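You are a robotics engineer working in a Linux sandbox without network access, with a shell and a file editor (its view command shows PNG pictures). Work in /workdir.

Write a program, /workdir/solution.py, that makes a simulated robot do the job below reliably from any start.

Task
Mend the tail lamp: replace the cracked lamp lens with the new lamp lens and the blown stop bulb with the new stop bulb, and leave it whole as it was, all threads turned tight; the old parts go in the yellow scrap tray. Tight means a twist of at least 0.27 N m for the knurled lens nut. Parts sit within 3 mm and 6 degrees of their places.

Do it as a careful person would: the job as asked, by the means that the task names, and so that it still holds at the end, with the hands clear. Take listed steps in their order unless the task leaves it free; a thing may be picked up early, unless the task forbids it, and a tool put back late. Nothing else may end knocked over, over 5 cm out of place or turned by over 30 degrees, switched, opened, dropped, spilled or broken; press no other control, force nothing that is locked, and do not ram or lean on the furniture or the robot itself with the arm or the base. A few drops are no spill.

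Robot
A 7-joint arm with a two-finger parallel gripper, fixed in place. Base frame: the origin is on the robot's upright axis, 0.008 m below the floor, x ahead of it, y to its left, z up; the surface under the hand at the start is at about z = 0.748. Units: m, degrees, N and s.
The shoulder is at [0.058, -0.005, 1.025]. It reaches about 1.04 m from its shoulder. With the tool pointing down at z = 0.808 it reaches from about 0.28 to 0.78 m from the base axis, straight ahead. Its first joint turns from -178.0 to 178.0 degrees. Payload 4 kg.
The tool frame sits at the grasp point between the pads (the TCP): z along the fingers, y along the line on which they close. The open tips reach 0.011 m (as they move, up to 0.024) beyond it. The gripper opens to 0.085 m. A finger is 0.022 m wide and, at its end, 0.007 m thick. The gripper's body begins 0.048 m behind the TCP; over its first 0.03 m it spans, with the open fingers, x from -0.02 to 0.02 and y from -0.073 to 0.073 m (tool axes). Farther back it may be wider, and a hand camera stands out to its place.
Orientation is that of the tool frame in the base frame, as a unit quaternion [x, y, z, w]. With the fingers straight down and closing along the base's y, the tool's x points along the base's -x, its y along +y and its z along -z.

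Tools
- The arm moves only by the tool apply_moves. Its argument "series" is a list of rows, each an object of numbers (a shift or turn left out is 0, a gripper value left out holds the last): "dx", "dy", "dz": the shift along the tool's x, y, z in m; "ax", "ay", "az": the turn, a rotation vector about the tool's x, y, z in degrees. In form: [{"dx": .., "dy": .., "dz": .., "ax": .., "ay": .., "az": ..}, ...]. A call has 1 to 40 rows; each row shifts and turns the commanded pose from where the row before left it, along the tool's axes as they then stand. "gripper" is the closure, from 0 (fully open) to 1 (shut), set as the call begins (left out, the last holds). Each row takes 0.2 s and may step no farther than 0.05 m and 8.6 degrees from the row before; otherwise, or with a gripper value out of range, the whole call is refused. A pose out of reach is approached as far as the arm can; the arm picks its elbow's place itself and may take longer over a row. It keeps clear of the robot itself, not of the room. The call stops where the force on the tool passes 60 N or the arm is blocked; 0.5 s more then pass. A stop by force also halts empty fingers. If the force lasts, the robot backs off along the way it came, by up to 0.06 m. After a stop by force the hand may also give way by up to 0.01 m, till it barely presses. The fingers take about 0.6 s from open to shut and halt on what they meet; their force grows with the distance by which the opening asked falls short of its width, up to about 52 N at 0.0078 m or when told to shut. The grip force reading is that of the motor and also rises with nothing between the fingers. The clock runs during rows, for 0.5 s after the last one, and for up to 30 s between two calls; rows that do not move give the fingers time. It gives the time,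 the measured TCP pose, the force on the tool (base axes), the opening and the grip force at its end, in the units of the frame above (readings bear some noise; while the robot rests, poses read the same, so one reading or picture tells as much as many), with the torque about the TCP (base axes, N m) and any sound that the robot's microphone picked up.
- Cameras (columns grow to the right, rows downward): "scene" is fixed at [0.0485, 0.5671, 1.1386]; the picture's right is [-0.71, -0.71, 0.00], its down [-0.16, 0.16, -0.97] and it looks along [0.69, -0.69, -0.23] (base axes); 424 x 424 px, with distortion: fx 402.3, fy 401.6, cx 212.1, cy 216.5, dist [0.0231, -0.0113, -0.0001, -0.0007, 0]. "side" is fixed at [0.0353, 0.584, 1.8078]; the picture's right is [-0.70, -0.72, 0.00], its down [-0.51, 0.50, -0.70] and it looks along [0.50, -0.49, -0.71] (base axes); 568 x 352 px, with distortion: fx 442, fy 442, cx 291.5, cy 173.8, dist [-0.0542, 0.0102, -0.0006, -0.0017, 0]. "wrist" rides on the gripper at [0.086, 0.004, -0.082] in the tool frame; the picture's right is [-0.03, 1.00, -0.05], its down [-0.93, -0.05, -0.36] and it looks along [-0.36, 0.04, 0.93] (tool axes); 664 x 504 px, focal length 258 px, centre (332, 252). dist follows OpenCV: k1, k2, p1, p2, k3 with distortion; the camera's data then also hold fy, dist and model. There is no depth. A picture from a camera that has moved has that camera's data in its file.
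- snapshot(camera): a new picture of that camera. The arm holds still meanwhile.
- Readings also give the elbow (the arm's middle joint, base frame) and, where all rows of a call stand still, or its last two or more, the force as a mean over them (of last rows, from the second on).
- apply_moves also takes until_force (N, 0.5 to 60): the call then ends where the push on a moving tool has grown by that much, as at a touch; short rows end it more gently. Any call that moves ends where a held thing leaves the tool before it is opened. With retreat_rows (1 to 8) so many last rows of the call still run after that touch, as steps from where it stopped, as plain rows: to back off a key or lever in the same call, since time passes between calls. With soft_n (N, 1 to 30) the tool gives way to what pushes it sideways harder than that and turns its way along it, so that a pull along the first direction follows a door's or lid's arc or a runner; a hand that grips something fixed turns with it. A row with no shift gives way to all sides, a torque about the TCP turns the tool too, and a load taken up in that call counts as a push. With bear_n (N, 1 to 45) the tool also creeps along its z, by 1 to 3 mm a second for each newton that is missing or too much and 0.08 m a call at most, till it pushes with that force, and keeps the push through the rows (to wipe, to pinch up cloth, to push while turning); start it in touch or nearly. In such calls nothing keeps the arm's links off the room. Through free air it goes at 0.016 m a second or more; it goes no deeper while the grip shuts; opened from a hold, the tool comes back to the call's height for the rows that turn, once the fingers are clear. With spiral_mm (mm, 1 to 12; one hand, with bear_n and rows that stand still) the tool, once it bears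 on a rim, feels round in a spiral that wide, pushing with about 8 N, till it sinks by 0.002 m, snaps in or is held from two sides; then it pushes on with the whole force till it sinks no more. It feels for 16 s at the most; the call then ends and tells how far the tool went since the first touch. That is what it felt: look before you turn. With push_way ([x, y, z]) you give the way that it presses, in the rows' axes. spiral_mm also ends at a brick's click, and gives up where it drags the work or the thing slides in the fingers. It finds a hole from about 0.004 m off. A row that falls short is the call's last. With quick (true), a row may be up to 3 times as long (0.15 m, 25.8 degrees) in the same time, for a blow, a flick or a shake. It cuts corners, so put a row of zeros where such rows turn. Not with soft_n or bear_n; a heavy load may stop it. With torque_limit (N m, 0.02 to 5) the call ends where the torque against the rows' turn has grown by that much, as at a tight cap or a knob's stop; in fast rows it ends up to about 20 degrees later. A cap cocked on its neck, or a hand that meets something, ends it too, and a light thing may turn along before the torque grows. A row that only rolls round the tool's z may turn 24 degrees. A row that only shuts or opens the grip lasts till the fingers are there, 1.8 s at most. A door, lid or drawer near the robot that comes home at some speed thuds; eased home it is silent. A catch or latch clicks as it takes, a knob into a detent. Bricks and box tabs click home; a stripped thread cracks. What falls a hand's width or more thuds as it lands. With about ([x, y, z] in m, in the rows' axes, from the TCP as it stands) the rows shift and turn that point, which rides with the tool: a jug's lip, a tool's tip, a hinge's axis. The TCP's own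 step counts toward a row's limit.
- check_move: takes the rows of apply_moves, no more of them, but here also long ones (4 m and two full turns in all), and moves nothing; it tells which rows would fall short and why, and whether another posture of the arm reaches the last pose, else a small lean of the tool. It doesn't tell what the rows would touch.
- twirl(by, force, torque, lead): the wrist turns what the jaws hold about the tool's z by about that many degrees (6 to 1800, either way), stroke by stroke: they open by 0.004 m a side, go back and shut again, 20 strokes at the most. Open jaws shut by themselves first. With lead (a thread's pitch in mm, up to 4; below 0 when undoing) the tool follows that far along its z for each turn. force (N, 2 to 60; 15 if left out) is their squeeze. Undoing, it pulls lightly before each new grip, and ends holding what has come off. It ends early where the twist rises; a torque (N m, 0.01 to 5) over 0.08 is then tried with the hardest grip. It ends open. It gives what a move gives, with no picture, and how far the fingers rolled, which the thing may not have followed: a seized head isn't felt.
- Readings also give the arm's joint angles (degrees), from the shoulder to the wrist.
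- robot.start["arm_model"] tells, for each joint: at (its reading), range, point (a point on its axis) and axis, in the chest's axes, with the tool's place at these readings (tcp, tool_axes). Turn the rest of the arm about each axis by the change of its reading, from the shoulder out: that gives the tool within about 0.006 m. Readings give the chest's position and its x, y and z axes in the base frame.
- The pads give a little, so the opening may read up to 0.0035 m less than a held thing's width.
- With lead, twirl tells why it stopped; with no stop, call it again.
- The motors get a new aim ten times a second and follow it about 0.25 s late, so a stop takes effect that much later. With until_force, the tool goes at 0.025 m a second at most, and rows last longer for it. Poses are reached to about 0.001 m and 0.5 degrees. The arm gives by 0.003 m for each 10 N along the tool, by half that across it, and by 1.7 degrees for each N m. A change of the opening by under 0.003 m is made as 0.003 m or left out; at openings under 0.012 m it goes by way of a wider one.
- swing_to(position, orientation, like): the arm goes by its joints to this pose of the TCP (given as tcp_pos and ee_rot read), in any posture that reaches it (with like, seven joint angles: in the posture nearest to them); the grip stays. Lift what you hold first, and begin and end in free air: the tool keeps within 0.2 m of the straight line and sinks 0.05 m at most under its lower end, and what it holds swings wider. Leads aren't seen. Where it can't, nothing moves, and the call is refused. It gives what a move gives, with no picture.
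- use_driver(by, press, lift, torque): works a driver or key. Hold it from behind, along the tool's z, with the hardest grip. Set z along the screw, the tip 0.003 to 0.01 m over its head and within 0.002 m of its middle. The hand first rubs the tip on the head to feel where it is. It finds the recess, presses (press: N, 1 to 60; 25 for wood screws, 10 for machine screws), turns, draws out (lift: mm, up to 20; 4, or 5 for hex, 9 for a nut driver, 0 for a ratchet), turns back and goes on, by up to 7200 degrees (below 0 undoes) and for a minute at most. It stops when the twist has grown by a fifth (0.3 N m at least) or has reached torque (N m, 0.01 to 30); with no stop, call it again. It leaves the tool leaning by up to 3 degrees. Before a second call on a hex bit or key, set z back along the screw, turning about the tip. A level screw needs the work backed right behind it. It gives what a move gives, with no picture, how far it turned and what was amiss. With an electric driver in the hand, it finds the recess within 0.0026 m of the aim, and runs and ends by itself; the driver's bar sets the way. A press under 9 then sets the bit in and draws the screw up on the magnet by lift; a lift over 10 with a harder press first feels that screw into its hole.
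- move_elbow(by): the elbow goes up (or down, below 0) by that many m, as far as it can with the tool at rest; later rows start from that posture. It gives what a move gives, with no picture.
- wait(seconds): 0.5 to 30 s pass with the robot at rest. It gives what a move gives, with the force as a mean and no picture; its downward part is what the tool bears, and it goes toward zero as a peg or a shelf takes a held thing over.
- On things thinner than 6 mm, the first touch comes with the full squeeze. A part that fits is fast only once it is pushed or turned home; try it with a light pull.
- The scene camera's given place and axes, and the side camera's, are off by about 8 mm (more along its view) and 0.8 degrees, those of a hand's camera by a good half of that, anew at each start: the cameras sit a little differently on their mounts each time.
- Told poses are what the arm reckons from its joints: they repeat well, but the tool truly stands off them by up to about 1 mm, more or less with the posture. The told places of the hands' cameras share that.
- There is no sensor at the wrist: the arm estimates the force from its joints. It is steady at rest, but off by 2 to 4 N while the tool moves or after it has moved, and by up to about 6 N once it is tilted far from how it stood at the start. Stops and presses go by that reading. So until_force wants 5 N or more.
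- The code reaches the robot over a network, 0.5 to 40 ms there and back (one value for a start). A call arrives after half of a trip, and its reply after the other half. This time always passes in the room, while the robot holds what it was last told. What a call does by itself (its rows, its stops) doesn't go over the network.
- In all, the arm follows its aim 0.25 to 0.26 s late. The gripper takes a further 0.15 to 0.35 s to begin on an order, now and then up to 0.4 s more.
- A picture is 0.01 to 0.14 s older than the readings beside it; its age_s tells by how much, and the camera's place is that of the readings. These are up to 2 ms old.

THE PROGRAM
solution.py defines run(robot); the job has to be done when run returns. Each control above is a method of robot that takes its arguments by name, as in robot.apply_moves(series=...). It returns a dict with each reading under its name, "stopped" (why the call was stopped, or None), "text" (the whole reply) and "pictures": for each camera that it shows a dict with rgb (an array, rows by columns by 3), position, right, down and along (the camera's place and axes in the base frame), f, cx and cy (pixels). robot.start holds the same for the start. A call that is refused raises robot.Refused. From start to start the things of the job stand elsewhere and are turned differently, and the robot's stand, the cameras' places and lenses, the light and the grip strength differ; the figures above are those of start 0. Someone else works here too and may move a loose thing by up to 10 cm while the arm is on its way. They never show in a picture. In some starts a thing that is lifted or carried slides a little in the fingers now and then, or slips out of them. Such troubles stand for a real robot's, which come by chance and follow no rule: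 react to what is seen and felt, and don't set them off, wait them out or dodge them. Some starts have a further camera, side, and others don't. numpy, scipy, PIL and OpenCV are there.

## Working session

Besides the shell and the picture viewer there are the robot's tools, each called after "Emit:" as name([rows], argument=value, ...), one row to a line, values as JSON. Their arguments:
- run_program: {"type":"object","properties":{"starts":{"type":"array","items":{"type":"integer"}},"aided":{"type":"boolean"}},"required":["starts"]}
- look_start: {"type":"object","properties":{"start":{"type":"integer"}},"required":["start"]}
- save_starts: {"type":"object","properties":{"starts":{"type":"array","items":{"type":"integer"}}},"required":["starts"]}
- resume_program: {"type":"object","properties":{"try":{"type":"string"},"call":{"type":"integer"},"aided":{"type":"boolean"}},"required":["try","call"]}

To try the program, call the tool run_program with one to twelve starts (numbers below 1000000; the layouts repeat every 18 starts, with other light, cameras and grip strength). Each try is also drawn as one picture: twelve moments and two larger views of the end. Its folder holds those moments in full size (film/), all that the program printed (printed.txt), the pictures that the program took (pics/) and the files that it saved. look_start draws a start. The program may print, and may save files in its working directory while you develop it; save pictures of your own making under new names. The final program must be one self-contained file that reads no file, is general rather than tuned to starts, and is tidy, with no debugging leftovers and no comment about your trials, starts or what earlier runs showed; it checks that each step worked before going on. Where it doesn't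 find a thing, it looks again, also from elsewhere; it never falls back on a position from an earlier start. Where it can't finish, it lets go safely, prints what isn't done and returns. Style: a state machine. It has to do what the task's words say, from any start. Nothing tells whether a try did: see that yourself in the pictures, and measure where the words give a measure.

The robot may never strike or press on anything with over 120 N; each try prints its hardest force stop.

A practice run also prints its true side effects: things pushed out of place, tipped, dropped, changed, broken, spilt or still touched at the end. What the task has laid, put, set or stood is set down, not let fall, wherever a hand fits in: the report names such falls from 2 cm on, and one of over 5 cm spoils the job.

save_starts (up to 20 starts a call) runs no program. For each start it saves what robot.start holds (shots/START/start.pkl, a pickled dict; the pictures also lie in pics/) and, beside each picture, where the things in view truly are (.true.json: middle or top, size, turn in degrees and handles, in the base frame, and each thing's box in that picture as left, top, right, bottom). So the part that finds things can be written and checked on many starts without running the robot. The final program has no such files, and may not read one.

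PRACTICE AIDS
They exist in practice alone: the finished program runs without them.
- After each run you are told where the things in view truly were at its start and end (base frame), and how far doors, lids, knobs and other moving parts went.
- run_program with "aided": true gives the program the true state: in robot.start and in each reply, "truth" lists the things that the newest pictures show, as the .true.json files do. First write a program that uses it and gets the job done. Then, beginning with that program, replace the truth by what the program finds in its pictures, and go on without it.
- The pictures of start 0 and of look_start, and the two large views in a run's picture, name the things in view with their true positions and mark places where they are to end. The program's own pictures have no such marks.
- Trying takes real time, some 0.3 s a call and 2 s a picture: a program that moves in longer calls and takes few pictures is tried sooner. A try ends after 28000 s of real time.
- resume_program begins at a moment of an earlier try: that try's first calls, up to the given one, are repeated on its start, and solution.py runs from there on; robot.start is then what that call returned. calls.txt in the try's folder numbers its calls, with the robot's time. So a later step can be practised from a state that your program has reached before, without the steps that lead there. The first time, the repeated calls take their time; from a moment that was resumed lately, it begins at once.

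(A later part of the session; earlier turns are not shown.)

```bash
cd /workdir && ls runs | tail -12 && wc -l src/*.py && cat src/10_geom.py src/15_shapes.py src/20_arm.py
```

```text
023_start58
023_start59
024_start56
024_start57
024_start58
024_start60
025_start58
025_start60
025_start61
025_start62
025_start63
025_start64
  102 src/10_geom.py
  154 src/15_shapes.py
  164 src/20_arm.py
  185 src/30_sight.py
  122 src/35_find.py
  207 src/40_bench.py
  209 src/50_handle.py
  389 src/60_job.py
 1532 total
"""Mend the tail lamp: new stop bulb, new lens, nut tight, old parts in the scrap tray.

Things are found by fitting their outlines to the edges in the hand camera's pictures. The fit of
the lamp, seen from several sides, also corrects the camera's mount and gives the table's height and
the size of the parts. The job itself is a state machine (class Job); every state checks its result.
Units are metres, degrees and newtons.
"""
import itertools
from collections import Counter, namedtuple
from functools import cache, cached_property

import cv2
import numpy as np
from scipy import ndimage
from scipy.spatial import ConvexHull
from scipy.spatial.transform import Rotation

# ---------------------------------------------------------------------------------------- geometry

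X, Y, Z = np.eye(3)


def norm(v):
    return np.linalg.norm(v, axis=-1)


def unit(v):
    return v / np.maximum(norm(v), 1e-12)[..., None]


def wrap(angle):
    return (angle + 180.0) % 360.0 - 180.0


def heading(angle):
    return np.array([np.cos(np.radians(angle)), np.sin(np.radians(angle)), 0.0])


def bearing(v):
    return np.degrees(np.arctan2(v[1], v[0]))


def angle_between(a, b):
    return np.degrees(np.arctan2(norm(np.cross(a, b)), a @ b))


def turn(vector):
    """The rotation matrix of a rotation vector."""
    return cv2.Rodrigues(np.radians(np.asarray(vector, float)))[0]


def turn_vector(matrix):
    return Rotation.from_matrix(matrix).as_rotvec(degrees=True)


def swing(a, b):
    """The shortest rotation vector that takes direction a to direction b."""
    return unit(np.cross(a, b)) * angle_between(a, b)


class Pose:
    """A place p and axes R (as columns)."""

    def __init__(self, p=(0, 0, 0), R=np.eye(3)):
        self.p, self.R = np.array(p, float), np.array(R, float)
        self.x, self.y, self.z = self.R.T

    def __mul__(self, other):
        return Pose(self.at(other.p), self.R @ other.R)

    def inverse(self):
        return Pose(-self.p @ self.R, self.R.T)

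    def at(self, points):
        return np.asarray(points) @ self.R.T + self.p

    def local(self, points):
        return (np.asarray(points) - self.p) @ self.R

    def axis_nearest(self, direction):
        return max((*self.R.T, *-self.R.T), key=lambda axis: axis @ direction)

    def shifted(self, by):
        return Pose(self.p + by, self.R)

    def at_height(self, z):
        return Pose([*self.p[:2], z], self.R)

    def turned(self, vector, about=None):
        about = self.p if about is None else about
        return Pose(about + turn(vector) @ (self.p - about), turn(vector) @ self.R)

    def squared(self, direction, about=None):
        """Turned so that one of its axes lies along a direction."""
        return self.turned(swing(self.axis_nearest(direction), direction), about)


def pointing_down(way, pitch=0.0, roll=0.0):
    """Tool axes with the camera looking along the bearing `way`; pitch tips the fingers that way."""
    return turn(way * Z) @ np.diag([-1.0, 1.0, -1.0]) @ turn(-pitch * Y) @ turn(roll * X)


# ------------------------------------------------------------------------------------------ shapes


class Part:
    """A convex body or a flat figure, spanned by points. Only bodies hide things or are in the way."""

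    def __init__(self, *points):
        self.points = np.vstack(points)
        self.solid = np.linalg.matrix_rank(self.points - self.points[0], 1e-6) == 3
        if self.solid:
            self.faces = np.unique(ConvexHull(self.points).equations.round(5), axis=0)

    def heights(self, points):
        return points @ self.faces[:, :3].T + self.faces[:, 3]

    def hides(self, points, eye, margin):
        near, far = self.heights(eye) - margin, self.heights(points) - margin
        cut = near / np.where(near == far, 1e-12, near - far)
        enter = np.where(near > 0, np.where(far < 0, cut, 2), 0).max(-1)
        leave = np.where((near <= 0) & (far > 0), cut, 1).min(-1)
        return enter < leave


class Thing:
    """Parts at a pose, stretched along their own axes by `size`."""

    def __init__(self, parts, pose, size=1.0):
        self.parts, self.pose, self.size = parts, pose, size * np.ones(3)
        self.bodies = [part for part in parts if part.solid]

    def at(self, points):
        return self.pose.at(points * self.size)

    def local(self, points):
        return self.pose.local(points) / self.size

    def put(self, pose):
        return Thing(self.parts, pose, self.size)

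    def points(self):
        return self.at(np.vstack([part.points for part in self.parts]))

    def centre(self):
        own = np.vstack([part.points for part in self.parts])
        return self.at((own.min(0) + own.max(0)) / 2)

    def resting(self, R):
        """The pose with these axes in which it stands on the level of the origin, its middle over it."""
        turned = self.put(Pose(R=R))
        return Pose(-np.array([*turned.centre()[:2], turned.points()[:, 2].min()]), R)

    def tilt(self):
        return angle_between(self.pose.z, Z)

    def distance(self, points):
        return np.min([part.heights(self.local(points)).max(-1) for part in self.bodies], axis=0)

    def hides(self, points, eye, margin, but=None):
        hidden = np.zeros(len(points), bool)
        for part in self.bodies:
            if part is not but:
                hidden |= part.hides(self.local(points), self.local(eye), margin)
        return hidden


def ring(radius, z, x=0.0, y=0.0):
    return np.array([[x, y, z] + radius * heading(a) for a in range(0, 360, 12)])


def oblong(length, width, corner, z, x=0.0, y=0.0):
    """A level rectangle with round corners."""
    inner = np.array([length / 2 - corner, width / 2 - corner, 0])
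    return np.array([[x, y, z] + inner * np.sign(heading(quarter + 45)) + corner * heading(quarter + a)
                     for quarter in range(0, 360, 90) for a in (range(0, 91, 15) if corner else [0])])


def slab(length, width, corner, low, high, x=0.0, y=0.0):
    return Part(oblong(length, width, corner, low, x, y), oblong(length, width, corner, high, x, y))


def ball(radius, z, x=0.0):
    return [ring(radius * heading(a)[0], z + radius * heading(a)[1], x) for a in range(-75, 91, 15)]


def drum(radius, low, high, x=0.0):
    return Part(ring(radius, low, x), ring(radius, high, x))


# A lens stands on its open rim, red half toward -x. So does the lamp, its origin on the table.
LENS_LENGTH, LENS_WIDTH, LENS_HEIGHT = 0.1272, 0.0519, 0.051
LENS_PLAN = (LENS_LENGTH, LENS_WIDTH, 0.013)
LENS_SEAT = 0.033
LENS_TOP = LENS_SEAT + LENS_HEIGHT
STUD_TOP = 0.093
SOCKET_X, SOCKET_TOP, GLOBE_SEAT = 0.0346, 0.049, 0.066
NUT_RADIUS, NUT_RIM, NUT_HEIGHT = 0.0118, 0.0159, 0.0187
NUT_DEPTH = 0.027  # of its underside beyond the TCP, when held
GLOBE_RADIUS, BULB_FOOT, BULB_SAG = 0.012, -0.027, 9.0
TRAY_LENGTH, TRAY_WIDTH, TRAY_HEIGHT, TRAY_FLOOR = 0.2, 0.163, 0.031, 0.0045


def lens_parts(z=0.0):
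    seam = [[0, side * LENS_WIDTH / 2, z + LENS_HEIGHT] for side in (-1, 1)]
    return [slab(*LENS_PLAN, z, z + LENS_HEIGHT), Part(oblong(*LENS_PLAN, z + LENS_HEIGHT)), Part(seam)]


def nut_parts(z=0.0):
    dome = ring(NUT_RADIUS, z + NUT_RIM), ring(0.005, z + NUT_HEIGHT)
    return [drum(NUT_RADIUS, z + 0.0046, z + NUT_RIM), Part(*dome)]


LENS = lens_parts() + [Part(ring(0.0044, LENS_HEIGHT)), Part(oblong(*LENS_PLAN, 0)), Part(oblong(0.122, 0.0467, 0.0104, 0))]
NUT = nut_parts() + [drum(0.0082, 0, 0.0046)]
BULB = [Part(*ball(GLOBE_RADIUS, 0), ring(0.0075, -0.011)), drum(0.0073, -0.015, -0.011),
        drum(0.0095, -0.017, -0.015), Part(ring(0.006, BULB_FOOT), ring(0.0073, -0.025), ring(0.0073, -0.017))]
BOARD = [slab(0.191, 0.094, 0, 0, 0.016), slab(0.139, 0.0635, 0.016, 0.016, 0.030),
         Part(oblong(0.132, 0.056, 0.014, LENS_SEAT)),
         *(Part(ring(0.0042, 0.0193, x, y)) for x in (-0.0868, 0.0868) for y in (-0.0385, 0.0385))]
SHUT_LAMP = BOARD + lens_parts(LENS_SEAT) + nut_parts(LENS_TOP)
OPEN_LAMP = BOARD + [slab(0.117, 0.042, 0.008, LENS_SEAT, 0.038), drum(0.004, 0.038, 0.079), drum(0.003, 0.079, STUD_TOP),
                     drum(0.0095, 0.038, SOCKET_TOP, -SOCKET_X), drum(0.0095, 0.038, SOCKET_TOP + 0.002, SOCKET_X),
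                     Part(*ball(GLOBE_RADIUS, GLOBE_SEAT, SOCKET_X))]
TRAY = [slab(TRAY_LENGTH - 0.007, TRAY_WIDTH - 0.007, 0, 0, TRAY_FLOOR)] + [wall for side in (-0.5, 0.5) for wall in (
    slab(TRAY_LENGTH - 0.004, 0.004, 0, 0, TRAY_HEIGHT, y=side * (TRAY_WIDTH - 0.004)),
    slab(0.004, TRAY_WIDTH - 0.004, 0, 0, TRAY_HEIGHT, x=side * (TRAY_LENGTH - 0.004)))]


def tip_reach(opening):
    """How far the finger tips stand beyond the TCP; they swing on 57.5 mm links."""
    return 0.011 - 0.044 + np.sqrt(0.0575 ** 2 - (opening / 2 - 0.0055) ** 2)


def hand_parts(opening):
    """Pads, fingers, links and wrist in the tool's frame."""
    y, z = opening / 2, tip_reach(opening)
    profiles = [(0.011, [(y, z), (y + 0.007, z), (y + 0.007, z - 0.04), (y, z - 0.04)]),
                (0.008, [(y + 0.007, z - 0.007), (y + 0.013, z - 0.01), (y + 0.013, z - 0.048), (y, z - 0.048)]),
                (0.0185, [(y + 0.001, z - 0.044), (y + 0.012, z - 0.044), (0.02, -0.08), (0.006, -0.075)]),
                (0.014, [(y + 0.01, z - 0.044), (y + 0.031, z - 0.046), (0.068, -0.068), (0.01, -0.09)])]
    return [drum(0.04, -0.3, -0.075)] + [Part([[x, side * y, z] for x in (-half, half) for y, z in profile])
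                                         for half, profile in profiles for side in (-1, 1)]


@cache
def hand_skin(opening):
    """Points all over the hand and its camera."""
    camera = slab(0.065, 0.1, 0, -0.115, -0.068, x=0.07)
    wrist, *links = hand_parts(opening)
    points = np.vstack([np.linspace(a, b, 9) for part in (*links, camera) for a, b in itertools.combinations(part.points, 2)]
                       + [ring(0.045, z) for z in np.arange(-0.3, -0.07, 0.025)])
    cells = np.where(points[:, 2:] > -0.02, 0.003, 0.012)
    return points[np.unique(np.rint(points / cells) * cells, axis=0, return_index=True)[1]]


# --------------------------------------------------------------------------------------------- arm

FULL_OPENING = 0.085


class Setback(Exception):
    """A step did not work out. The job goes on with the state `then`, or tries the same one again."""

    def __init__(self, what, then=None):
        super().__init__(what)
        self.then = then


class Dropped(Setback):
    """What the hand held has left it."""


class Arm:
    """Moves in the base frame, on top of the robot's relative rows."""

    def __init__(self, robot):
        self.robot = robot
        self.held_at = None
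        self.sounds = ""
        self.read(robot.start)
        model = robot.start["arm_model"]
        joints = np.array(model["point"])
        self.shoulder = np.array([*joints[0, :2], joints[1, 2]]) + robot.start["chest position"]
        self.upper = norm(joints[3] - joints[1])
        self.fore = norm(joints[5] - joints[3])
        self.hand = norm(model["tcp"] - joints[5])
        self.span = self.upper + self.fore - 0.010

    def read(self, reply):
        self.pose = Pose(reply["tcp_pos"], Rotation.from_quat(reply["ee_rot"]).as_matrix())
        self.force = np.array(reply.get("mean force", reply["force"]), float)
        self.twist = -float(np.dot(reply["ft_torque"], self.pose.z))
        self.opening = reply["grip_width"]
        self.squeeze = reply["grasp_force"]
        self.joints = np.array(reply["joint angles"], float)
        self.stopped = reply["stopped"]
        self.sounds += "".join(line for line in reply["text"].splitlines() if line.startswith("heard"))

    def posture(self, pose):
        """The joint angles for a tool pose, with the elbow up."""
        v = pose.p - self.hand * pose.z - self.shoulder
        a, b, d = self.upper, self.fore, norm(v)
        bend = np.degrees(np.arccos(np.clip((d * d - a * a - b * b) / (2 * a * b), -1, 1)))
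        lean = angle_between(Z, v) - np.degrees(np.arccos(np.clip((a * a + d * d - b * b) / (2 * a * d), -1, 1)))
        m = (turn(bearing(v) * Z) @ turn((lean + bend) * Y)).T @ pose.R
        return np.array([bearing(v), lean, 0.0, bend, -bearing(m[:, 2]), angle_between(Z, m[:, 2]),
                         wrap(180 - bearing([-m[2, 0], m[2, 1]]))])

    def ease(self, pose):
        """Degrees left to the nearest joint limit or straight wrist."""
        q = self.posture(pose)
        return min(140 - q[3], 150 - abs(q[4]), q[5] - 20, 113 - q[5], 168 - abs(q[6]))

    def lean_needed(self, pose):
        """The rotation vector that leans the tool just enough for the arm to reach its place."""
        out = pose.p - self.shoulder
        d = norm(out)
        widest = np.degrees(np.arccos(np.clip((d * d + self.hand ** 2 - self.span ** 2) / (2 * d * self.hand), -1, 1)))
        return unit(np.cross(pose.z, out)) * max(0.0, angle_between(pose.z, out) - widest)

    def within_reach(self, pose):
        return pose.turned(self.lean_needed(pose))

    def path(self, goal, step):
        """Poses on a straight line to the goal, rolling the way round that the last joint allows."""
        start = self.pose
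        tip = swing(start.z, goal.z)
        roll = bearing(((turn(tip) @ start.R).T @ goal.R)[:, 0])
        roll += 360 * np.round((self.joints[6] - self.posture(goal)[6] - roll) / 360)
        count = max(1, int(np.ceil(max(norm(goal.p - start.p) / step, np.hypot(norm(tip), roll) / 8.0))))
        while True:
            poses = [start] + [
                self.within_reach(Pose(start.p + s * (goal.p - start.p), turn(s * tip) @ start.R @ turn(s * roll * Z)))
                for s in np.arange(1, count + 1) / count]
            if all(norm(turn_vector(a.R.T @ b.R)) < 8.5 for a, b in itertools.pairwise(poses)):
                return poses
            count += 1

    def send(self, steps, **options):
        """Run rows given as (shift, turn) in the tool's axes; tells whether they were stopped."""
        rows = [dict(zip(("dx", "dy", "dz", "ax", "ay", "az"), map(float, (*shift, *by)))) for shift, by in steps]
        for first in range(0, len(rows), 40):
            self.read(self.robot.apply_moves(series=rows[first:first + 40], **options))
            if self.held_at and (self.opening < self.held_at - 0.003 or "left the tool" in str(self.stopped)):
                self.held_at = None
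                raise Dropped("it slipped out of the fingers")
            if self.stopped:
                break
        return bool(self.stopped)

    def move(self, goal, step=0.04, **options):
        steps = [a.inverse() * b for a, b in itertools.pairwise(self.path(goal, step))]
        return self.send([(s.p, turn_vector(s.R)) for s in steps], **options)

    def go(self, goal, step=0.04):
        if self.move(goal, step):
            raise Setback(f"the arm was stopped: {self.stopped}")

    def settle(self, goal, tolerance=0.0006):
        """Go to a pose and take out what the joints' friction leaves over."""
        goal = self.within_reach(goal)
        for _ in range(4):
            shift, by = goal.p - self.pose.p, turn_vector(goal.R @ self.pose.R.T)
            if norm(shift) < tolerance and norm(by) < 900 * tolerance:
                break
            share = 1.0 if norm(shift) > 0.002 or norm(by) > 2 else 0.7
            self.go(self.pose.shifted(share * shift).turned(share * by), 0.02)

    def rise(self, height, step=0.02):
        self.go(self.pose.shifted(height * Z), step)

    def touch_down(self, height, slack, beyond=0.012):
        """Sink till something is met; tells whether that was no more than `slack` above the height."""
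        for _ in range(2):
            self.move(self.pose.at_height(height - beyond), 0.004, until_force=6)
            if self.pose.p[2] < height + slack:
                return True
        return False

    def roll(self, angle, feed=0.0, pace=24.0, **options):
        count = int(np.ceil(abs(angle) / pace)) or 1
        return self.send([(feed / count * Z, angle / count * Z)] * count, **options)

    def rest(self, rows=1, **options):
        self.send([(np.zeros(3), np.zeros(3))] * rows, **options)

    def grip(self, opening):
        self.held_at = None
        self.rest(gripper=float(np.clip(1 - opening / FULL_OPENING, 0, 1)))

    def take(self, width, force=None):
        """Grip a thing: moderately, or with as much of that force as the gripper has."""
        self.grip(0 if force else width - 0.006)
        if abs(self.opening - width + 0.0005) > 0.002 + 0.05 * width:
            found = self.opening
            self.grip(max(width, found) + 0.012)
            raise Setback(f"the fingers closed to {found:.4f} m on a thing {width:.4f} m wide")
        if force and self.squeeze > force + 10:
            self.grip(self.opening - 0.0025 - 0.0053 * force / self.squeeze)
        self.held_at = self.opening

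    def raise_elbow(self):
        if abs(self.joints[2]) > 30:
            self.read(self.robot.move_elbow(by=0.15))

    def unwind(self, goal):
        """Go to a pose; an arm that stands with its elbow far round is brought there by its joints."""
        for offset in (0 * Z, 0.05 * Z, 0.06 * goal.y, -0.06 * goal.y, -0.08 * goal.x):
            if self.joints[1] > 0 and abs(self.joints[2]) < 45:
                break
            via = goal.shifted(offset)
            try:
                self.read(self.robot.swing_to(position=via.p.tolist(), like=self.posture(via).tolist(),
                                              orientation=Rotation.from_matrix(via.R).as_quat().tolist()))
            except self.robot.Refused:
                continue
        self.go(goal)
```

```bash
cd /workdir && cat src/50_handle.py
```

```text
# ---------------------------------------------------------------------------------------- handling

# A way to take a thing: the tool's pose, the opening on the way in, the thing's width, and a demerit.
Grasp = namedtuple("Grasp", "tool opening width demerit")
UPRIGHT = 25.0  # the tilt up to which a thing counts as standing


def reaching(point, way, pitch=0.0, depth=0.0, aside=0.0):
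    """The tool pose that has a point between its pads, `depth` beyond the TCP."""
    R = pointing_down(way, pitch)
    return Pose(point - R @ [aside, 0, depth], R)


def lens_grasps(lens, shifts=(0, -0.018, 0.018)):
    """Across its upper part: deep, or by the finger tips if it has to be turned over."""
    up, size = lens.pose.axis_nearest(Z), lens.size[0]
    top = Pose(lens.centre() + LENS_HEIGHT * size / 2 * up, np.array([lens.pose.x, np.cross(up, lens.pose.x), up]).T)
    for flip, pitch, shift, sink in itertools.product((0, 180), (0, -12, 12, -24, 24), shifts, (0.015, 0.009)):
        yield Grasp(top * reaching(shift * X - sink * Z, flip, pitch, 0.01), 0.068, LENS_WIDTH * size,
                    0.25 * abs(pitch) + 300 * abs(shift) + 400 * (0.015 - sink if lens.tilt() < 45 else sink))


def bulb_grasps(bulb):
    """From above, across the globe or from end to end."""
    way, size = bearing(bulb.pose.z), bulb.size[0]
    for flip, skew, pitch in itertools.product((0, 180), (0, -12, 12, -24, 24), (0, -20, 20)):
        for opening, back in itertools.product((0.036, 0.03), (0.002, 0.006)):
            yield Grasp(reaching(bulb.pose.p + back * heading(way + skew), way + flip + skew, pitch, 0.016), opening,
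                        2 * GLOBE_RADIUS * size, 0.15 * abs(skew) + 0.2 * abs(pitch) + 300 * (0.036 - opening) + 500 * back)
        if not skew and abs(bulb.tilt() - 90) < 20:
            yield Grasp(reaching(bulb.centre(), way + flip + 90, pitch, 0.016), 0.048, (GLOBE_RADIUS - BULB_FOOT) * size,
                        9 + 0.2 * abs(pitch))


def slanting_grasps(bulb):
    """From behind the globe, so that a tilt of the hand stands the bulb on its cap."""
    for pitch in (50, 56, 44):
        yield Grasp(reaching(bulb.pose.p, bearing(bulb.pose.z), -pitch, 0.0165, -0.004), 0.038, 2 * GLOBE_RADIUS * bulb.size[0],
                    0.2 * abs(pitch - 50))


def nut_grasps(nut):
    """From above; one that has fallen over is best taken aslant, so that a tilt of the hand rights it."""
    width, all_round = 2 * NUT_RADIUS * nut.size[0], range(0, 360, 15)
    if nut.tilt() < UPRIGHT:
        foot = nut.centre() - NUT_HEIGHT * nut.size[0] / 2 * Z
        yield from (Grasp(reaching(foot, way, depth=NUT_DEPTH), 0.038, width, 0) for way in all_round)
        return
    middle = np.array([*nut.at(0.01 * Z)[:2], nut.points()[:, 2].min() + 0.012])
    for way in all_round if nut.tilt() > 180 - UPRIGHT else [bearing(nut.pose.z)]:
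        for pitch in (50, 35, 20, 0, -20):
            yield Grasp(reaching(middle, way, -pitch, 0.0165, -0.00008 * pitch), 0.038, width, 0.2 * (50 - pitch))
            yield Grasp(reaching(middle, way + 180, pitch, 0.0165, 0.00008 * pitch), 0.038, width, 0.2 * (50 - pitch))


def upright(point, step):
    return [Pose(point, turn(yaw * Z)) for yaw in range(0, 360, step)]


class Handler:
    """Picks things up, keeps an eye on them in the hand, and sets them down."""

    def __init__(self, robot):
        self.arm = Arm(robot)
        self.bench = Bench(robot, self.arm)
        self.held = self.taken_from = None  # the load's name, and its pose when it was gripped

    def grasp_cost(self, name, grasp):
        points = self.arm.within_reach(grasp.tool).at(hand_skin(grasp.opening))
        return (grasp.demerit + self.bench.cost(grasp.tool, grasp.opening, [name]) + self.bench.clutter(points)
                + 0.005 * abs(self.arm.posture(grasp.tool)[6]))

    def best_grasp(self, name, grasps):
        return min(grasps, key=lambda grasp: self.grasp_cost(name, grasp))

    def tool_for(self, goal):
        return goal * self.bench.load.pose.inverse()

    def placing_cost(self, goal):
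        tool = self.tool_for(goal)
        return self.bench.cost(tool, round(self.arm.opening + 0.012, 3)) + 0.005 * abs(self.arm.posture(tool)[6])

    def hover(self, grasp, height):
        self.arm.grip(grasp.opening)
        self.bench.travel(grasp.tool.shifted(height * Z))

    def close_on(self, name, thing, grasp, force=None):
        """Come down over a thing and grip it."""
        arm = self.arm
        tool = arm.within_reach(grasp.tool)
        arm.settle(tool.at_height(arm.pose.p[2]))
        if arm.move(tool, 0.005, until_force=8) and arm.pose.p[2] > tool.p[2] + 0.003:
            arm.rise(0.03)
            raise Setback(f"the fingers met something above the {name}")
        if not arm.stopped:
            arm.settle(tool)
        arm.take(grasp.width, force)
        pose = arm.pose.inverse() * thing.pose
        if thing.parts is LENS:
            pose = pose.squared(Y, about=0.01 * Z)
        middle = pose.p if thing.parts is BULB and grasp.width < 0.03 else thing.put(pose).centre()
        self.held, self.taken_from = name, thing.pose
        self.bench.load = thing.put(pose.shifted(-middle[1] * Y))
        self.bench.things.pop(name, None)

    def pick(self, name, grasp):
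        """Take up a loose thing, after a last look from just above it."""
        bench = self.bench
        place = bench.things[name].centre()
        self.hover(grasp, 0.06)
        if not bench.confirm(name, [bench.look()]):
            raise Setback(f"the {name} is no longer where it was")
        thing = bench.things[name]
        self.close_on(name, thing, grasp._replace(tool=grasp.tool.shifted(thing.centre() - place)))
        self.arm.rise(0.04, 0.01)
        if not self.check_hold(bench.look()):
            raise Setback(f"the {name} does not sit in the fingers as it should")

    def check_hold(self, view):
        """See how the load sits in the fingers now; tells whether it is still well held."""
        load = self.bench.carried()
        seen = find_in_hand(load, view, self.arm.pose)
        self.bench.load = seen.put(self.arm.pose.inverse() * seen.pose)
        return seen.support > 0.25 and norm(seen.centre() - load.centre()) < 0.01

    def part_with_load(self):
        """The load is no longer the hand's; it will be looked for where it was last."""
        if self.held:
            self.bench.things[self.held] = self.bench.carried()
            self.bench.strays.add(self.held)
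        self.held = self.bench.load = None

    def release(self):
        arm = self.arm
        arm.grip(arm.opening + 0.012)
        self.part_with_load()
        arm.go(arm.pose.shifted(-0.045 * arm.pose.z), 0.012)

    def put_back(self):
        """Lower the load onto whatever is under it, and let go."""
        self.arm.touch_down(self.arm.pose.p[2] + self.bench.table - self.bench.carried().points()[:, 2].min(), 0.01)
        self.release()

    def set_down(self, goal):
        """Lower the load until it rests at that pose, and let go."""
        arm = self.arm
        tool = arm.within_reach(self.tool_for(goal))
        arm.go(tool.shifted(0.035 * Z), 0.025)
        if not arm.touch_down(tool.p[2], 0.013):
            arm.rise(0.05)
            raise Setback(f"something is in the way under the {self.held}")
        self.release()

    def put_aside(self, rests, room):
        """Set the load down on a free part of the table; rests are (demerit, axes) for the ways it may lie."""
        bench, name, views = self.bench, self.held, []
        for _ in range(4):
            spots = list(itertools.islice(bench.free_spots(views), 8))
            if not spots:
                bench.survey(1)
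                continue
            goal = cheapest(((rank + 500 * max(0, room - free) + demerit, bench.load.resting(R).shifted(spot))
                             for rank, (spot, free) in enumerate(spots) for demerit, R in rests),
                            lambda pose: self.placing_cost(pose) + self.retaking_cost(pose))
            tool = self.tool_for(goal).shifted(0.1 * Z)
            bench.travel(tool.turned(swing(tool.z, -Z)))
            views.append(bench.look())
            self.check_hold(views[-1])
            if tint_at(views, "bare", grid(bench.on_table(goal.p), 0.6 * room, 0.005), 1.0).mean() > 0.9:
                bench.travel(tool)
                self.set_down(goal)
                bench.strays.remove(name)
                return
        raise Setback(f"there is no free place for the {name}")

    def retaking_cost(self, pose):
        """How awkward it would be to take a lying bulb or nut aslant from that pose, if it rolls a little."""
        grasps = {NEW_BULB: slanting_grasps, LENS_NUT: nut_grasps}.get(self.held)
        if not grasps or angle_between(pose.z, Z) < UPRIGHT:
            return 0
        return sum(self.bench.cost(next(grasps(self.bench.load.put(pose.turned(skew * Z)))).tool, 0.038) for skew in (-25, 25))

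    def room_in_tray(self, thing):
        """The least room between a thing and the tray's walls; below 0 if it sticks out."""
        tray = self.bench.things[SCRAP_TRAY]
        inner = tray.size[:2] * [TRAY_LENGTH, TRAY_WIDTH] / 2 - 0.006
        return (inner - np.abs(tray.pose.local(thing.points())[:, :2])).min()

    def tray_places(self, thing):
        """Poses for a thing on the tray's floor, the same side up, each with a demerit for a close fit."""
        tray = self.bench.things[SCRAP_TRAY]
        level = thing.pose.squared(Z).R if thing.parts is LENS else thing.pose.R
        rests = [thing.resting(turn((bearing(tray.pose.x) - bearing(level[:, 0]) + yaw) * Z) @ level) for yaw in range(0, 360, 30)]
        for x, y, rest in itertools.product(np.linspace(-0.06, 0.06, 9), np.linspace(-0.045, 0.045, 7), rests):
            laid = thing.put(rest.shifted(tray.pose.at([x, y, TRAY_FLOOR])))
            if (spare := self.room_in_tray(laid)) > 0.005:
                spare = min(spare, self.bench.gap(laid.points(), only=[OLD_LENS] if thing.parts is BULB else []))
                yield 600 * max(0, 0.016 - spare), laid.pose


def cheapest(options, cost):
    """Of (demerit, option) pairs, the option with the least sum of its demerit and its cost."""
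    least, best = np.inf, None
    for demerit, option in sorted(options, key=lambda pair: pair[0]):
        if demerit < least and (total := demerit + cost(option)) < least:
            least, best = total, option
    return best
```

```bash
cd /workdir && cat src/60_job.py
```

```text
# --------------------------------------------------------------------------------------------- job

PITCH = 0.001  # of the nut's thread
STROKE = 260.0  # the turn of the wrist between two grips
THREAD = 0.0055  # how far the nut goes onto the stud
TIGHT, AMPLE = 0.27, 0.7  # the twist that the nut must have, and the twist at which to leave off (N m)
NUT_GRIP, FULL_GRIP = 55.0, np.inf  # with the first, the pads slip before the thread comes to harm
HARDEST_PUSH = 48.0
MOST_SETBACKS, MOST_VISITS = 4, 12  # of any one state

GOALS = {OLD_LENS: "in the scrap tray", OLD_BULB: "in the scrap tray", NEW_BULB: "home in its socket",
         NEW_LENS: "on the lamp", LENS_NUT: "tight on the new lens"}


class Job(Handler):
    """The state machine. A state returns the next one, or raises Setback."""

    def __init__(self, robot):
        super().__init__(robot)
        self.visits, self.setbacks = Counter(), Counter()
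        self.done = set()
        self.lens_seat = None
        self.turns_off = self.turns_on = 0.0  # how far the nut was turned to undo it, and since it was put on

    def run(self):
        with_load = (self.park_nut, self.scrap_part, self.turn_bulb, self.insert_bulb, self.right_lens, self.seat_lens,
                     self.start_nut, self.give_up)
        state = self.find_lamp
        while state:
            self.visits[state] += 1
            if self.setbacks[state] > MOST_SETBACKS or self.visits[state] > MOST_VISITS:
                state = {self.give_up: self.stand_clear, self.stand_clear: None}.get(state, self.give_up)
                continue
            try:
                if self.held and state not in with_load:
                    self.put_back()
                state = state()
            except Exception as trouble:
                state = self.recover(state, trouble)
        for name, goal in GOALS.items():
            if name not in self.done:
                print(f"Not done: the {name} is not {goal}.")

    def recover(self, state, trouble):
        """The state to go on with after a trouble."""
        print(f"{state.__name__}: {trouble}")
        self.setbacks[state] += 1
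        name = self.held or LENS_NUT
        if isinstance(trouble, Dropped):
            self.part_with_load()
            if not self.visits[self.give_up]:
                return {LENS_NUT: self.fetch_nut, NEW_BULB: self.fetch_bulb, NEW_LENS: self.fetch_lens}.get(name, self.check_scrap)
        return getattr(trouble, "then", None) or state

    def lamp_point(self, z, x=0.0):
        return self.bench.lamp.at(np.array([x, 0, z]))

    def find_lamp(self):
        bench = self.bench
        self.arm.unwind(bench.overview(bench.ahead - 20))
        centre = bench.on_table(self.arm.shoulder) + 0.65 * heading(bench.ahead)
        views = bench.survey(self.setbacks[self.find_lamp])
        if not (found := find_things(LAMP, views, centre, 0.5, 1.0, leeway=[0.01, 0.01, 0.01, 0, 0, 8])):
            raise Setback("the lamp is not in view")
        bench.measure_lamp(found[0])
        self.lens_seat = Pose(self.lamp_point(LENS_SEAT), bench.lamp.pose.R)
        bench.things = {LAMP: Thing(OPEN_LAMP, bench.lamp.pose, bench.size), OLD_LENS: Thing(LENS, self.lens_seat, bench.size)}
        return self.find_parts

    def find_parts(self):
        bench = self.bench
        if leaflet := find_leaflet(bench.overviews, bench.lamp.pose.p, bench.ahead):
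            bench.things[LEAFLET] = leaflet
        for name in (SCRAP_TRAY, NEW_LENS, NEW_BULB):
            found = bench.candidates(name, bench.overviews, bench.lamp.pose.p, 0.6)
            bench.things[name] = found[0] if found else bench.locate(name)
        return self.unscrew_nut

    # The nut is turned in strokes, with the tool's axis on the stud.

    def at_nut(self, wrist, lift=0.0):
        """The tool on the nut, when that stands so far above its seat, with the last joint at about that angle."""
        seat = self.lamp_point(LENS_TOP)
        return reaching(seat + lift * Z, self.bench.outward(seat) + 180 + wrist, depth=NUT_DEPTH)

    def regrip_nut(self, wrist, lift, force):
        arm = self.arm
        if arm.opening < 0.033:
            arm.grip(0.036)
        arm.roll(arm.posture(arm.pose)[6] - wrist)
        arm.settle(self.at_nut(wrist, np.clip(lift, 0, THREAD)), 0.001)
        arm.take(2 * NUT_RADIUS * self.bench.size, force)

    def nut_is_free(self):
        """A light pull: either the nut comes up with the hand, or the hand goes back."""
        arm = self.arm
        start = arm.pose.p[2]
        arm.rise(0.003)
        if arm.pose.p[2] > start + 0.0015:
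            arm.rise(0.003)
            if arm.pose.p[2] > start + 0.004:
                return True
            arm.rise(-0.003)
        arm.rise(-0.003)
        return False

    def unscrew_nut(self):
        arm, size = self.arm, self.bench.size
        grasp = Grasp(self.at_nut(-STROKE / 2), 0.04, 2 * NUT_RADIUS * size, 0)
        self.hover(grasp, 0.03)
        self.close_on(LENS_NUT, Thing(NUT, Pose(self.lamp_point(LENS_TOP)), size), grasp, FULL_GRIP)
        for turned in STROKE * np.arange(1, 17):
            arm.roll(-STROKE, -PITCH * STROKE / 360)
            if self.nut_is_free():
                self.turns_off = self.turns_off or turned
                arm.rise(0.02, 0.005)
                return self.park_nut
            self.regrip_nut(-STROKE / 2, PITCH * turned / 360, FULL_GRIP)
        self.release()
        raise Setback("the nut does not come off")

    def park_nut(self):
        """Set the nut on the table, as nearly upright as the hand can."""
        rests = [(abs(pitch), pointing_down(way, pitch) @ self.bench.load.pose.R)
                 for way in range(0, 360, 30) for pitch in (-50, -35, -25, -12, 0, 12, 25, 35)]
        self.put_aside([(0.1 * pitch + 0.3 * max(0, angle_between(R[:, 2], Z) - 8), R) for pitch, R in rests], 0.06)
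        if NEW_LENS in self.done:
            return self.fetch_nut
        return self.fetch_lens if NEW_BULB in self.done else self.lift_old_lens

    def fetch_nut(self):
        nut = self.bench.locate(LENS_NUT)
        if norm(nut.centre() - self.lamp_point(LENS_TOP + 0.012)) < 0.005 and nut.tilt() < UPRIGHT:
            return self.unscrew_nut
        self.pick(LENS_NUT, self.best_grasp(LENS_NUT, nut_grasps(nut)))
        return self.start_nut if NEW_LENS in self.done and nut.tilt() < 5 else self.park_nut

    # The old parts.

    def scrap_grasps(self, lens, shifts=(0,)):
        """Grasps on the old lens, with a demerit for those that would not reach into the tray."""
        arm, places = self.arm, list(self.tray_places(lens))

        def stretch(tool):
            return norm(arm.lean_needed(tool)) + 3 * max(0, 5 - arm.ease(arm.within_reach(tool)))

        for grasp in lens_grasps(lens, shifts):
            hold = lens.pose.inverse() * grasp.tool
            yield grasp._replace(demerit=grasp.demerit + min(demerit + stretch(pose * hold) for demerit, pose in places))

    def lift_old_lens(self):
        bench = self.bench
        lens = Thing(LENS, self.lens_seat, bench.size)
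        grasp = min(self.scrap_grasps(lens), key=lambda grasp: grasp.demerit + 3 * bench.cost(grasp.tool, grasp.opening, [OLD_LENS]))
        self.hover(grasp, 0.045)
        self.close_on(OLD_LENS, lens, grasp)
        self.arm.rise(STUD_TOP - LENS_SEAT + 0.015, 0.006)
        return self.scrap_part

    def bulb_in_socket(self):
        """The stop bulb as it sits in its socket, and the best grasp on it."""
        bench = self.bench
        bulb = Thing(BULB, Pose(self.lamp_point(GLOBE_SEAT, -SOCKET_X)), bench.size)
        tools = [reaching(bulb.pose.p, bearing(bench.lamp.pose.x) + flip, depth=0.011) for flip in (0, 180)]
        tool = min(tools, key=lambda tool: bench.cost(tool, 0.04, [OLD_BULB, NEW_BULB]))
        return bulb, Grasp(tool, 0.04, 2 * GLOBE_RADIUS * bench.size, 0)

    def is_in_socket(self, bulb):
        return norm(bulb.pose.p - self.lamp_point(GLOBE_SEAT + 0.001, -SOCKET_X)) < 0.005

    def pull_old_bulb(self):
        arm, bench = self.arm, self.bench
        views = bench.look_at(self.lamp_point(GLOBE_SEAT), [(60, 0)], 0.11)
        stop, flasher = (tint_at(views, "amber", self.lamp_point(GLOBE_SEAT, x) + ring(0.007, 0)).mean() for x in (-SOCKET_X, SOCKET_X))
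        if stop > flasher + 0.2:
            bench.things[LAMP] = bench.lamp.put(bench.lamp.pose.turned(180 * Z))
        bulb, grasp = self.bulb_in_socket()
        self.hover(grasp, 0.035)
        self.close_on(OLD_BULB, bulb, grasp, FULL_GRIP)
        arm.rise(0.035, 0.002)
        if arm.pose.p[2] < grasp.tool.p[2] + 0.025:
            raise Setback("the blown bulb does not come out")
        return self.scrap_part

    def scrap_part(self):
        arm, bench = self.arm, self.bench
        goal = cheapest(((demerit + 0.5 * norm(arm.lean_needed(self.tool_for(pose))), pose)
                         for demerit, pose in self.tray_places(bench.load.put(self.taken_from))), self.placing_cost)
        bench.travel(self.tool_for(goal).shifted(0.11 * Z))
        view = bench.look()
        self.check_hold(view)
        if not bench.confirm(SCRAP_TRAY, [view]):
            bench.locate(SCRAP_TRAY)
            return self.scrap_part
        self.set_down(goal)
        return self.check_scrap

    def check_scrap(self):
        """See where the old part lies, and take it up again unless that is in the tray."""
        bench = self.bench
        name, onward = (OLD_BULB, self.fetch_bulb) if self.visits[self.pull_old_bulb] else (OLD_LENS, self.pull_old_bulb)
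        part = bench.locate(name, otherwise=onward)
        if not bench.confirm(SCRAP_TRAY, bench.close_ups):
            bench.locate(SCRAP_TRAY)
        if self.room_in_tray(part) > -0.006 and part.points()[:, 2].min() < bench.table + 0.015:
            self.done.add(name)
            return onward
        if name == OLD_BULB and self.is_in_socket(part):
            return self.pull_old_bulb
        self.pick(name, self.best_grasp(name, bulb_grasps(part) if name == OLD_BULB else self.scrap_grasps(part, (0, -0.025, 0.025))))
        return self.scrap_part

    # The new parts.

    def fit_on_lamp(self, goal, clearance, slack):
        """Line the load up over its place and lower it, feeling round if need be; tells whether it got there."""
        arm, bench = self.arm, self.bench
        for attempt in range(3):
            bench.travel(self.tool_for(goal).shifted((clearance + 0.012) * Z))
            self.check_hold(bench.look())
            tool = self.tool_for(goal)
            arm.settle(tool.shifted((clearance + 0.004) * Z))
            if arm.touch_down(tool.p[2], slack):
                return True
            if attempt:
                arm.rest(3, bear_n=8, spiral_mm=4, push_way=(-Z @ arm.pose.R).tolist())
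                if arm.pose.p[2] < tool.p[2] + slack or arm.touch_down(tool.p[2], slack):
                    return True
        return False

    def fetch_bulb(self):
        bulb = self.bench.locate(NEW_BULB)
        if self.is_in_socket(bulb):
            return self.press_bulb
        grasp = self.best_grasp(NEW_BULB, slanting_grasps(bulb))
        aslant = UPRIGHT < bulb.tilt() < 90 and self.grasp_cost(NEW_BULB, grasp) < 6 + 4 * self.visits[self.turn_bulb]
        self.pick(NEW_BULB, grasp if aslant else self.best_grasp(NEW_BULB, bulb_grasps(bulb)))
        return self.insert_bulb if aslant or bulb.tilt() < UPRIGHT else self.turn_bulb

    def turn_bulb(self):
        """Lay the bulb where and how it can be taken from behind."""
        axis = self.taken_from.z
        lying = turn(swing(axis, heading(bearing(axis)) + np.radians(BULB_SAG) * Z)) @ self.taken_from.R
        self.put_aside([(0, turn(yaw * Z) @ lying) for yaw in range(0, 360, 20)], 0.07)
        return self.fetch_bulb

    def insert_bulb(self):
        self.arm.sounds = ""
        goal = min(upright(self.lamp_point(GLOBE_SEAT, -SOCKET_X), 10), key=self.placing_cost)
        if not self.fit_on_lamp(goal, SOCKET_TOP - GLOBE_SEAT - BULB_FOOT, 0.004):
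            raise Setback("the bulb does not enter its socket", self.turn_bulb)
        self.release()
        return self.press_bulb

    def bulb_is_home(self):
        return self.arm.sounds.rfind("snap") > self.arm.sounds.rfind("pop")

    def press_bulb(self):
        """Push the bulb till it snaps home: held by its globe, or, if that has failed, under the finger tips."""
        arm = self.arm
        bulb, grasp = self.bulb_in_socket()
        self.hover(grasp, 0.035)
        if fit(bulb, [self.bench.look()], LOOSE, 4, others=[self.bench.lamp])[0].support < 0.2:
            raise Setback("the bulb is not to be seen in its socket", self.fetch_bulb)
        if self.setbacks[self.press_bulb] % 2:
            arm.grip(0)
            arm.touch_down(bulb.pose.p[2] + GLOBE_RADIUS + tip_reach(0), 0.006)
        else:
            self.close_on(NEW_BULB, bulb, grasp, FULL_GRIP)
        idle, pushes = min(arm.force[2], 4), 0
        while not self.bulb_is_home() and arm.force[2] - idle < HARDEST_PUSH and pushes < 16:
            arm.move(arm.pose.shifted(-0.003 * Z))
            pushes += 1
        arm.rise(0.003 * pushes - 0.001, 0.005)
        self.release()
        if not self.bulb_is_home():
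            raise Setback("the bulb has not snapped home")
        self.done.add(NEW_BULB)
        return self.fetch_lens

    def fetch_lens(self):
        bench = self.bench
        lens = bench.locate(NEW_LENS)
        if lens.tilt() > 45:
            self.pick(NEW_LENS, self.best_grasp(NEW_LENS, lens_grasps(lens)))
            return self.right_lens

        def onward(grasp):
            seating = bench.cost(self.lens_seat * lens.pose.inverse() * grasp.tool, grasp.opening, [NEW_LENS])
            return grasp._replace(demerit=grasp.demerit + 3 * seating)

        self.pick(NEW_LENS, self.best_grasp(NEW_LENS, map(onward, lens_grasps(lens))))
        return self.seat_lens

    def right_lens(self):
        """Stand a fallen lens on a long edge, so far over that it settles on its next face."""
        lying = self.taken_from.squared(Z)
        rests = [turn(yaw * Z) @ turn(roll * lying.x) @ lying.R for yaw in range(0, 360, 20) for roll in (-63, 63)]
        self.put_aside([(angle_between(R[:, 2], Z), R) for R in rests], 0.1)
        return self.fetch_lens

    def seat_lens(self):
        if not self.fit_on_lamp(self.lens_seat, STUD_TOP - LENS_SEAT, 0.0035):
            raise Setback("the lens does not go down on its gasket")
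        self.release()
        self.check_lens(self.fetch_lens)
        self.done.add(NEW_LENS)
        return self.fetch_nut

    def sits_at(self, parts, pose, others=()):
        """Whether the last close pictures show a part within the job's tolerances of that pose."""
        part = Thing(parts, pose, self.bench.size)
        seen, _ = fit(part, self.bench.close_ups, [0.002, 0.002, 0.002, 1, 1, 1], 4, Pose(part.centre()), others)
        return seen.support > 0.25 and norm(seen.centre() - part.centre()) < 0.003 and norm(turn_vector(seen.pose.R.T @ pose.R)) < 6

    def check_lens(self, remedy):
        self.bench.look_closely(self.lamp_point(LENS_TOP), 0.1)
        if not self.sits_at(LENS, self.lens_seat):
            self.done.discard(NEW_LENS)
            raise Setback("the new lens does not sit on its gasket", remedy)

    def start_nut(self):
        arm, bench = self.arm, self.bench
        bench.load = bench.load.put(Pose(bench.load.centre() + NUT_HEIGHT * bench.size / 2 * Z, turn(180 * X)))
        goal = Pose(self.lamp_point(LENS_TOP), self.at_nut(STROKE / 2).R @ bench.load.pose.R)
        if not self.fit_on_lamp(goal, STUD_TOP - LENS_TOP, 0.0075):
            raise Setback("the nut does not find the stud", self.park_nut)
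        arm.take(2 * NUT_RADIUS * bench.size, NUT_GRIP)
        arm.rise(-0.002)
        arm.roll(STROKE, PITCH * STROKE / 360, 8, torque_limit=0.3, about=bench.load.pose.p.tolist())
        arm.rise(0.002)
        if self.nut_is_free():
            arm.rise(0.02)
            raise Setback("the thread has not taken")
        self.part_with_load()
        self.turns_on = STROKE
        return self.run_nut_down

    def run_nut_down(self):
        """Turn the nut till it meets the lens. The twist reading is noisy, so a stop far too early is passed over."""
        arm, stops = self.arm, 0
        while stops < 3:
            self.regrip_nut(STROKE / 2, max(THREAD - PITCH * self.turns_on / 360, 0.001), NUT_GRIP)
            start = arm.posture(arm.pose)[6]
            stopped = arm.roll(STROKE, PITCH * STROKE / 360, 14, torque_limit=0.3)
            self.turns_on += start - arm.posture(arm.pose)[6] if stopped else STROKE
            stops = stops + 1 if stopped else 0
            if self.turns_on > self.turns_off - 2 * STROKE * stopped:
                break
        return self.tighten_nut

    def tighten_nut(self):
        """Turn on in small steps, and compare their twist with that of the same steps with open fingers."""
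        arm = self.arm
        self.regrip_nut(45, THREAD - PITCH * self.turns_on / 360, NUT_GRIP)
        held, free = [arm.twist], []
        while len(held) < 13 and min(held[-2:]) - held[0] < AMPLE:
            arm.roll(6)
            held.append(arm.twist)
        arm.grip(0.036)
        for _ in range(4):
            arm.roll(6)
            free.append(arm.twist)
        if np.mean(sorted(held)[-3:]) - np.mean(free) < TIGHT:
            return self.run_nut_down
        self.release()
        return self.inspect

    def inspect(self):
        self.check_lens(self.unscrew_nut)
        if not self.sits_at(NUT, Pose(self.lamp_point(LENS_TOP))):
            raise Setback("the nut has not come down on the lens", self.unscrew_nut)
        self.done.add(LENS_NUT)
        return self.stand_clear

    # The ends.

    def give_up(self):
        if self.held:
            self.put_aside([(0, turn(yaw * Z) @ self.taken_from.R) for yaw in range(0, 360, 30)], 0.08)
        return self.stand_clear

    def stand_clear(self):
        self.release()
        self.bench.travel(self.bench.overview(self.bench.ahead - 8))


def run(robot):
    Job(robot).run()
```

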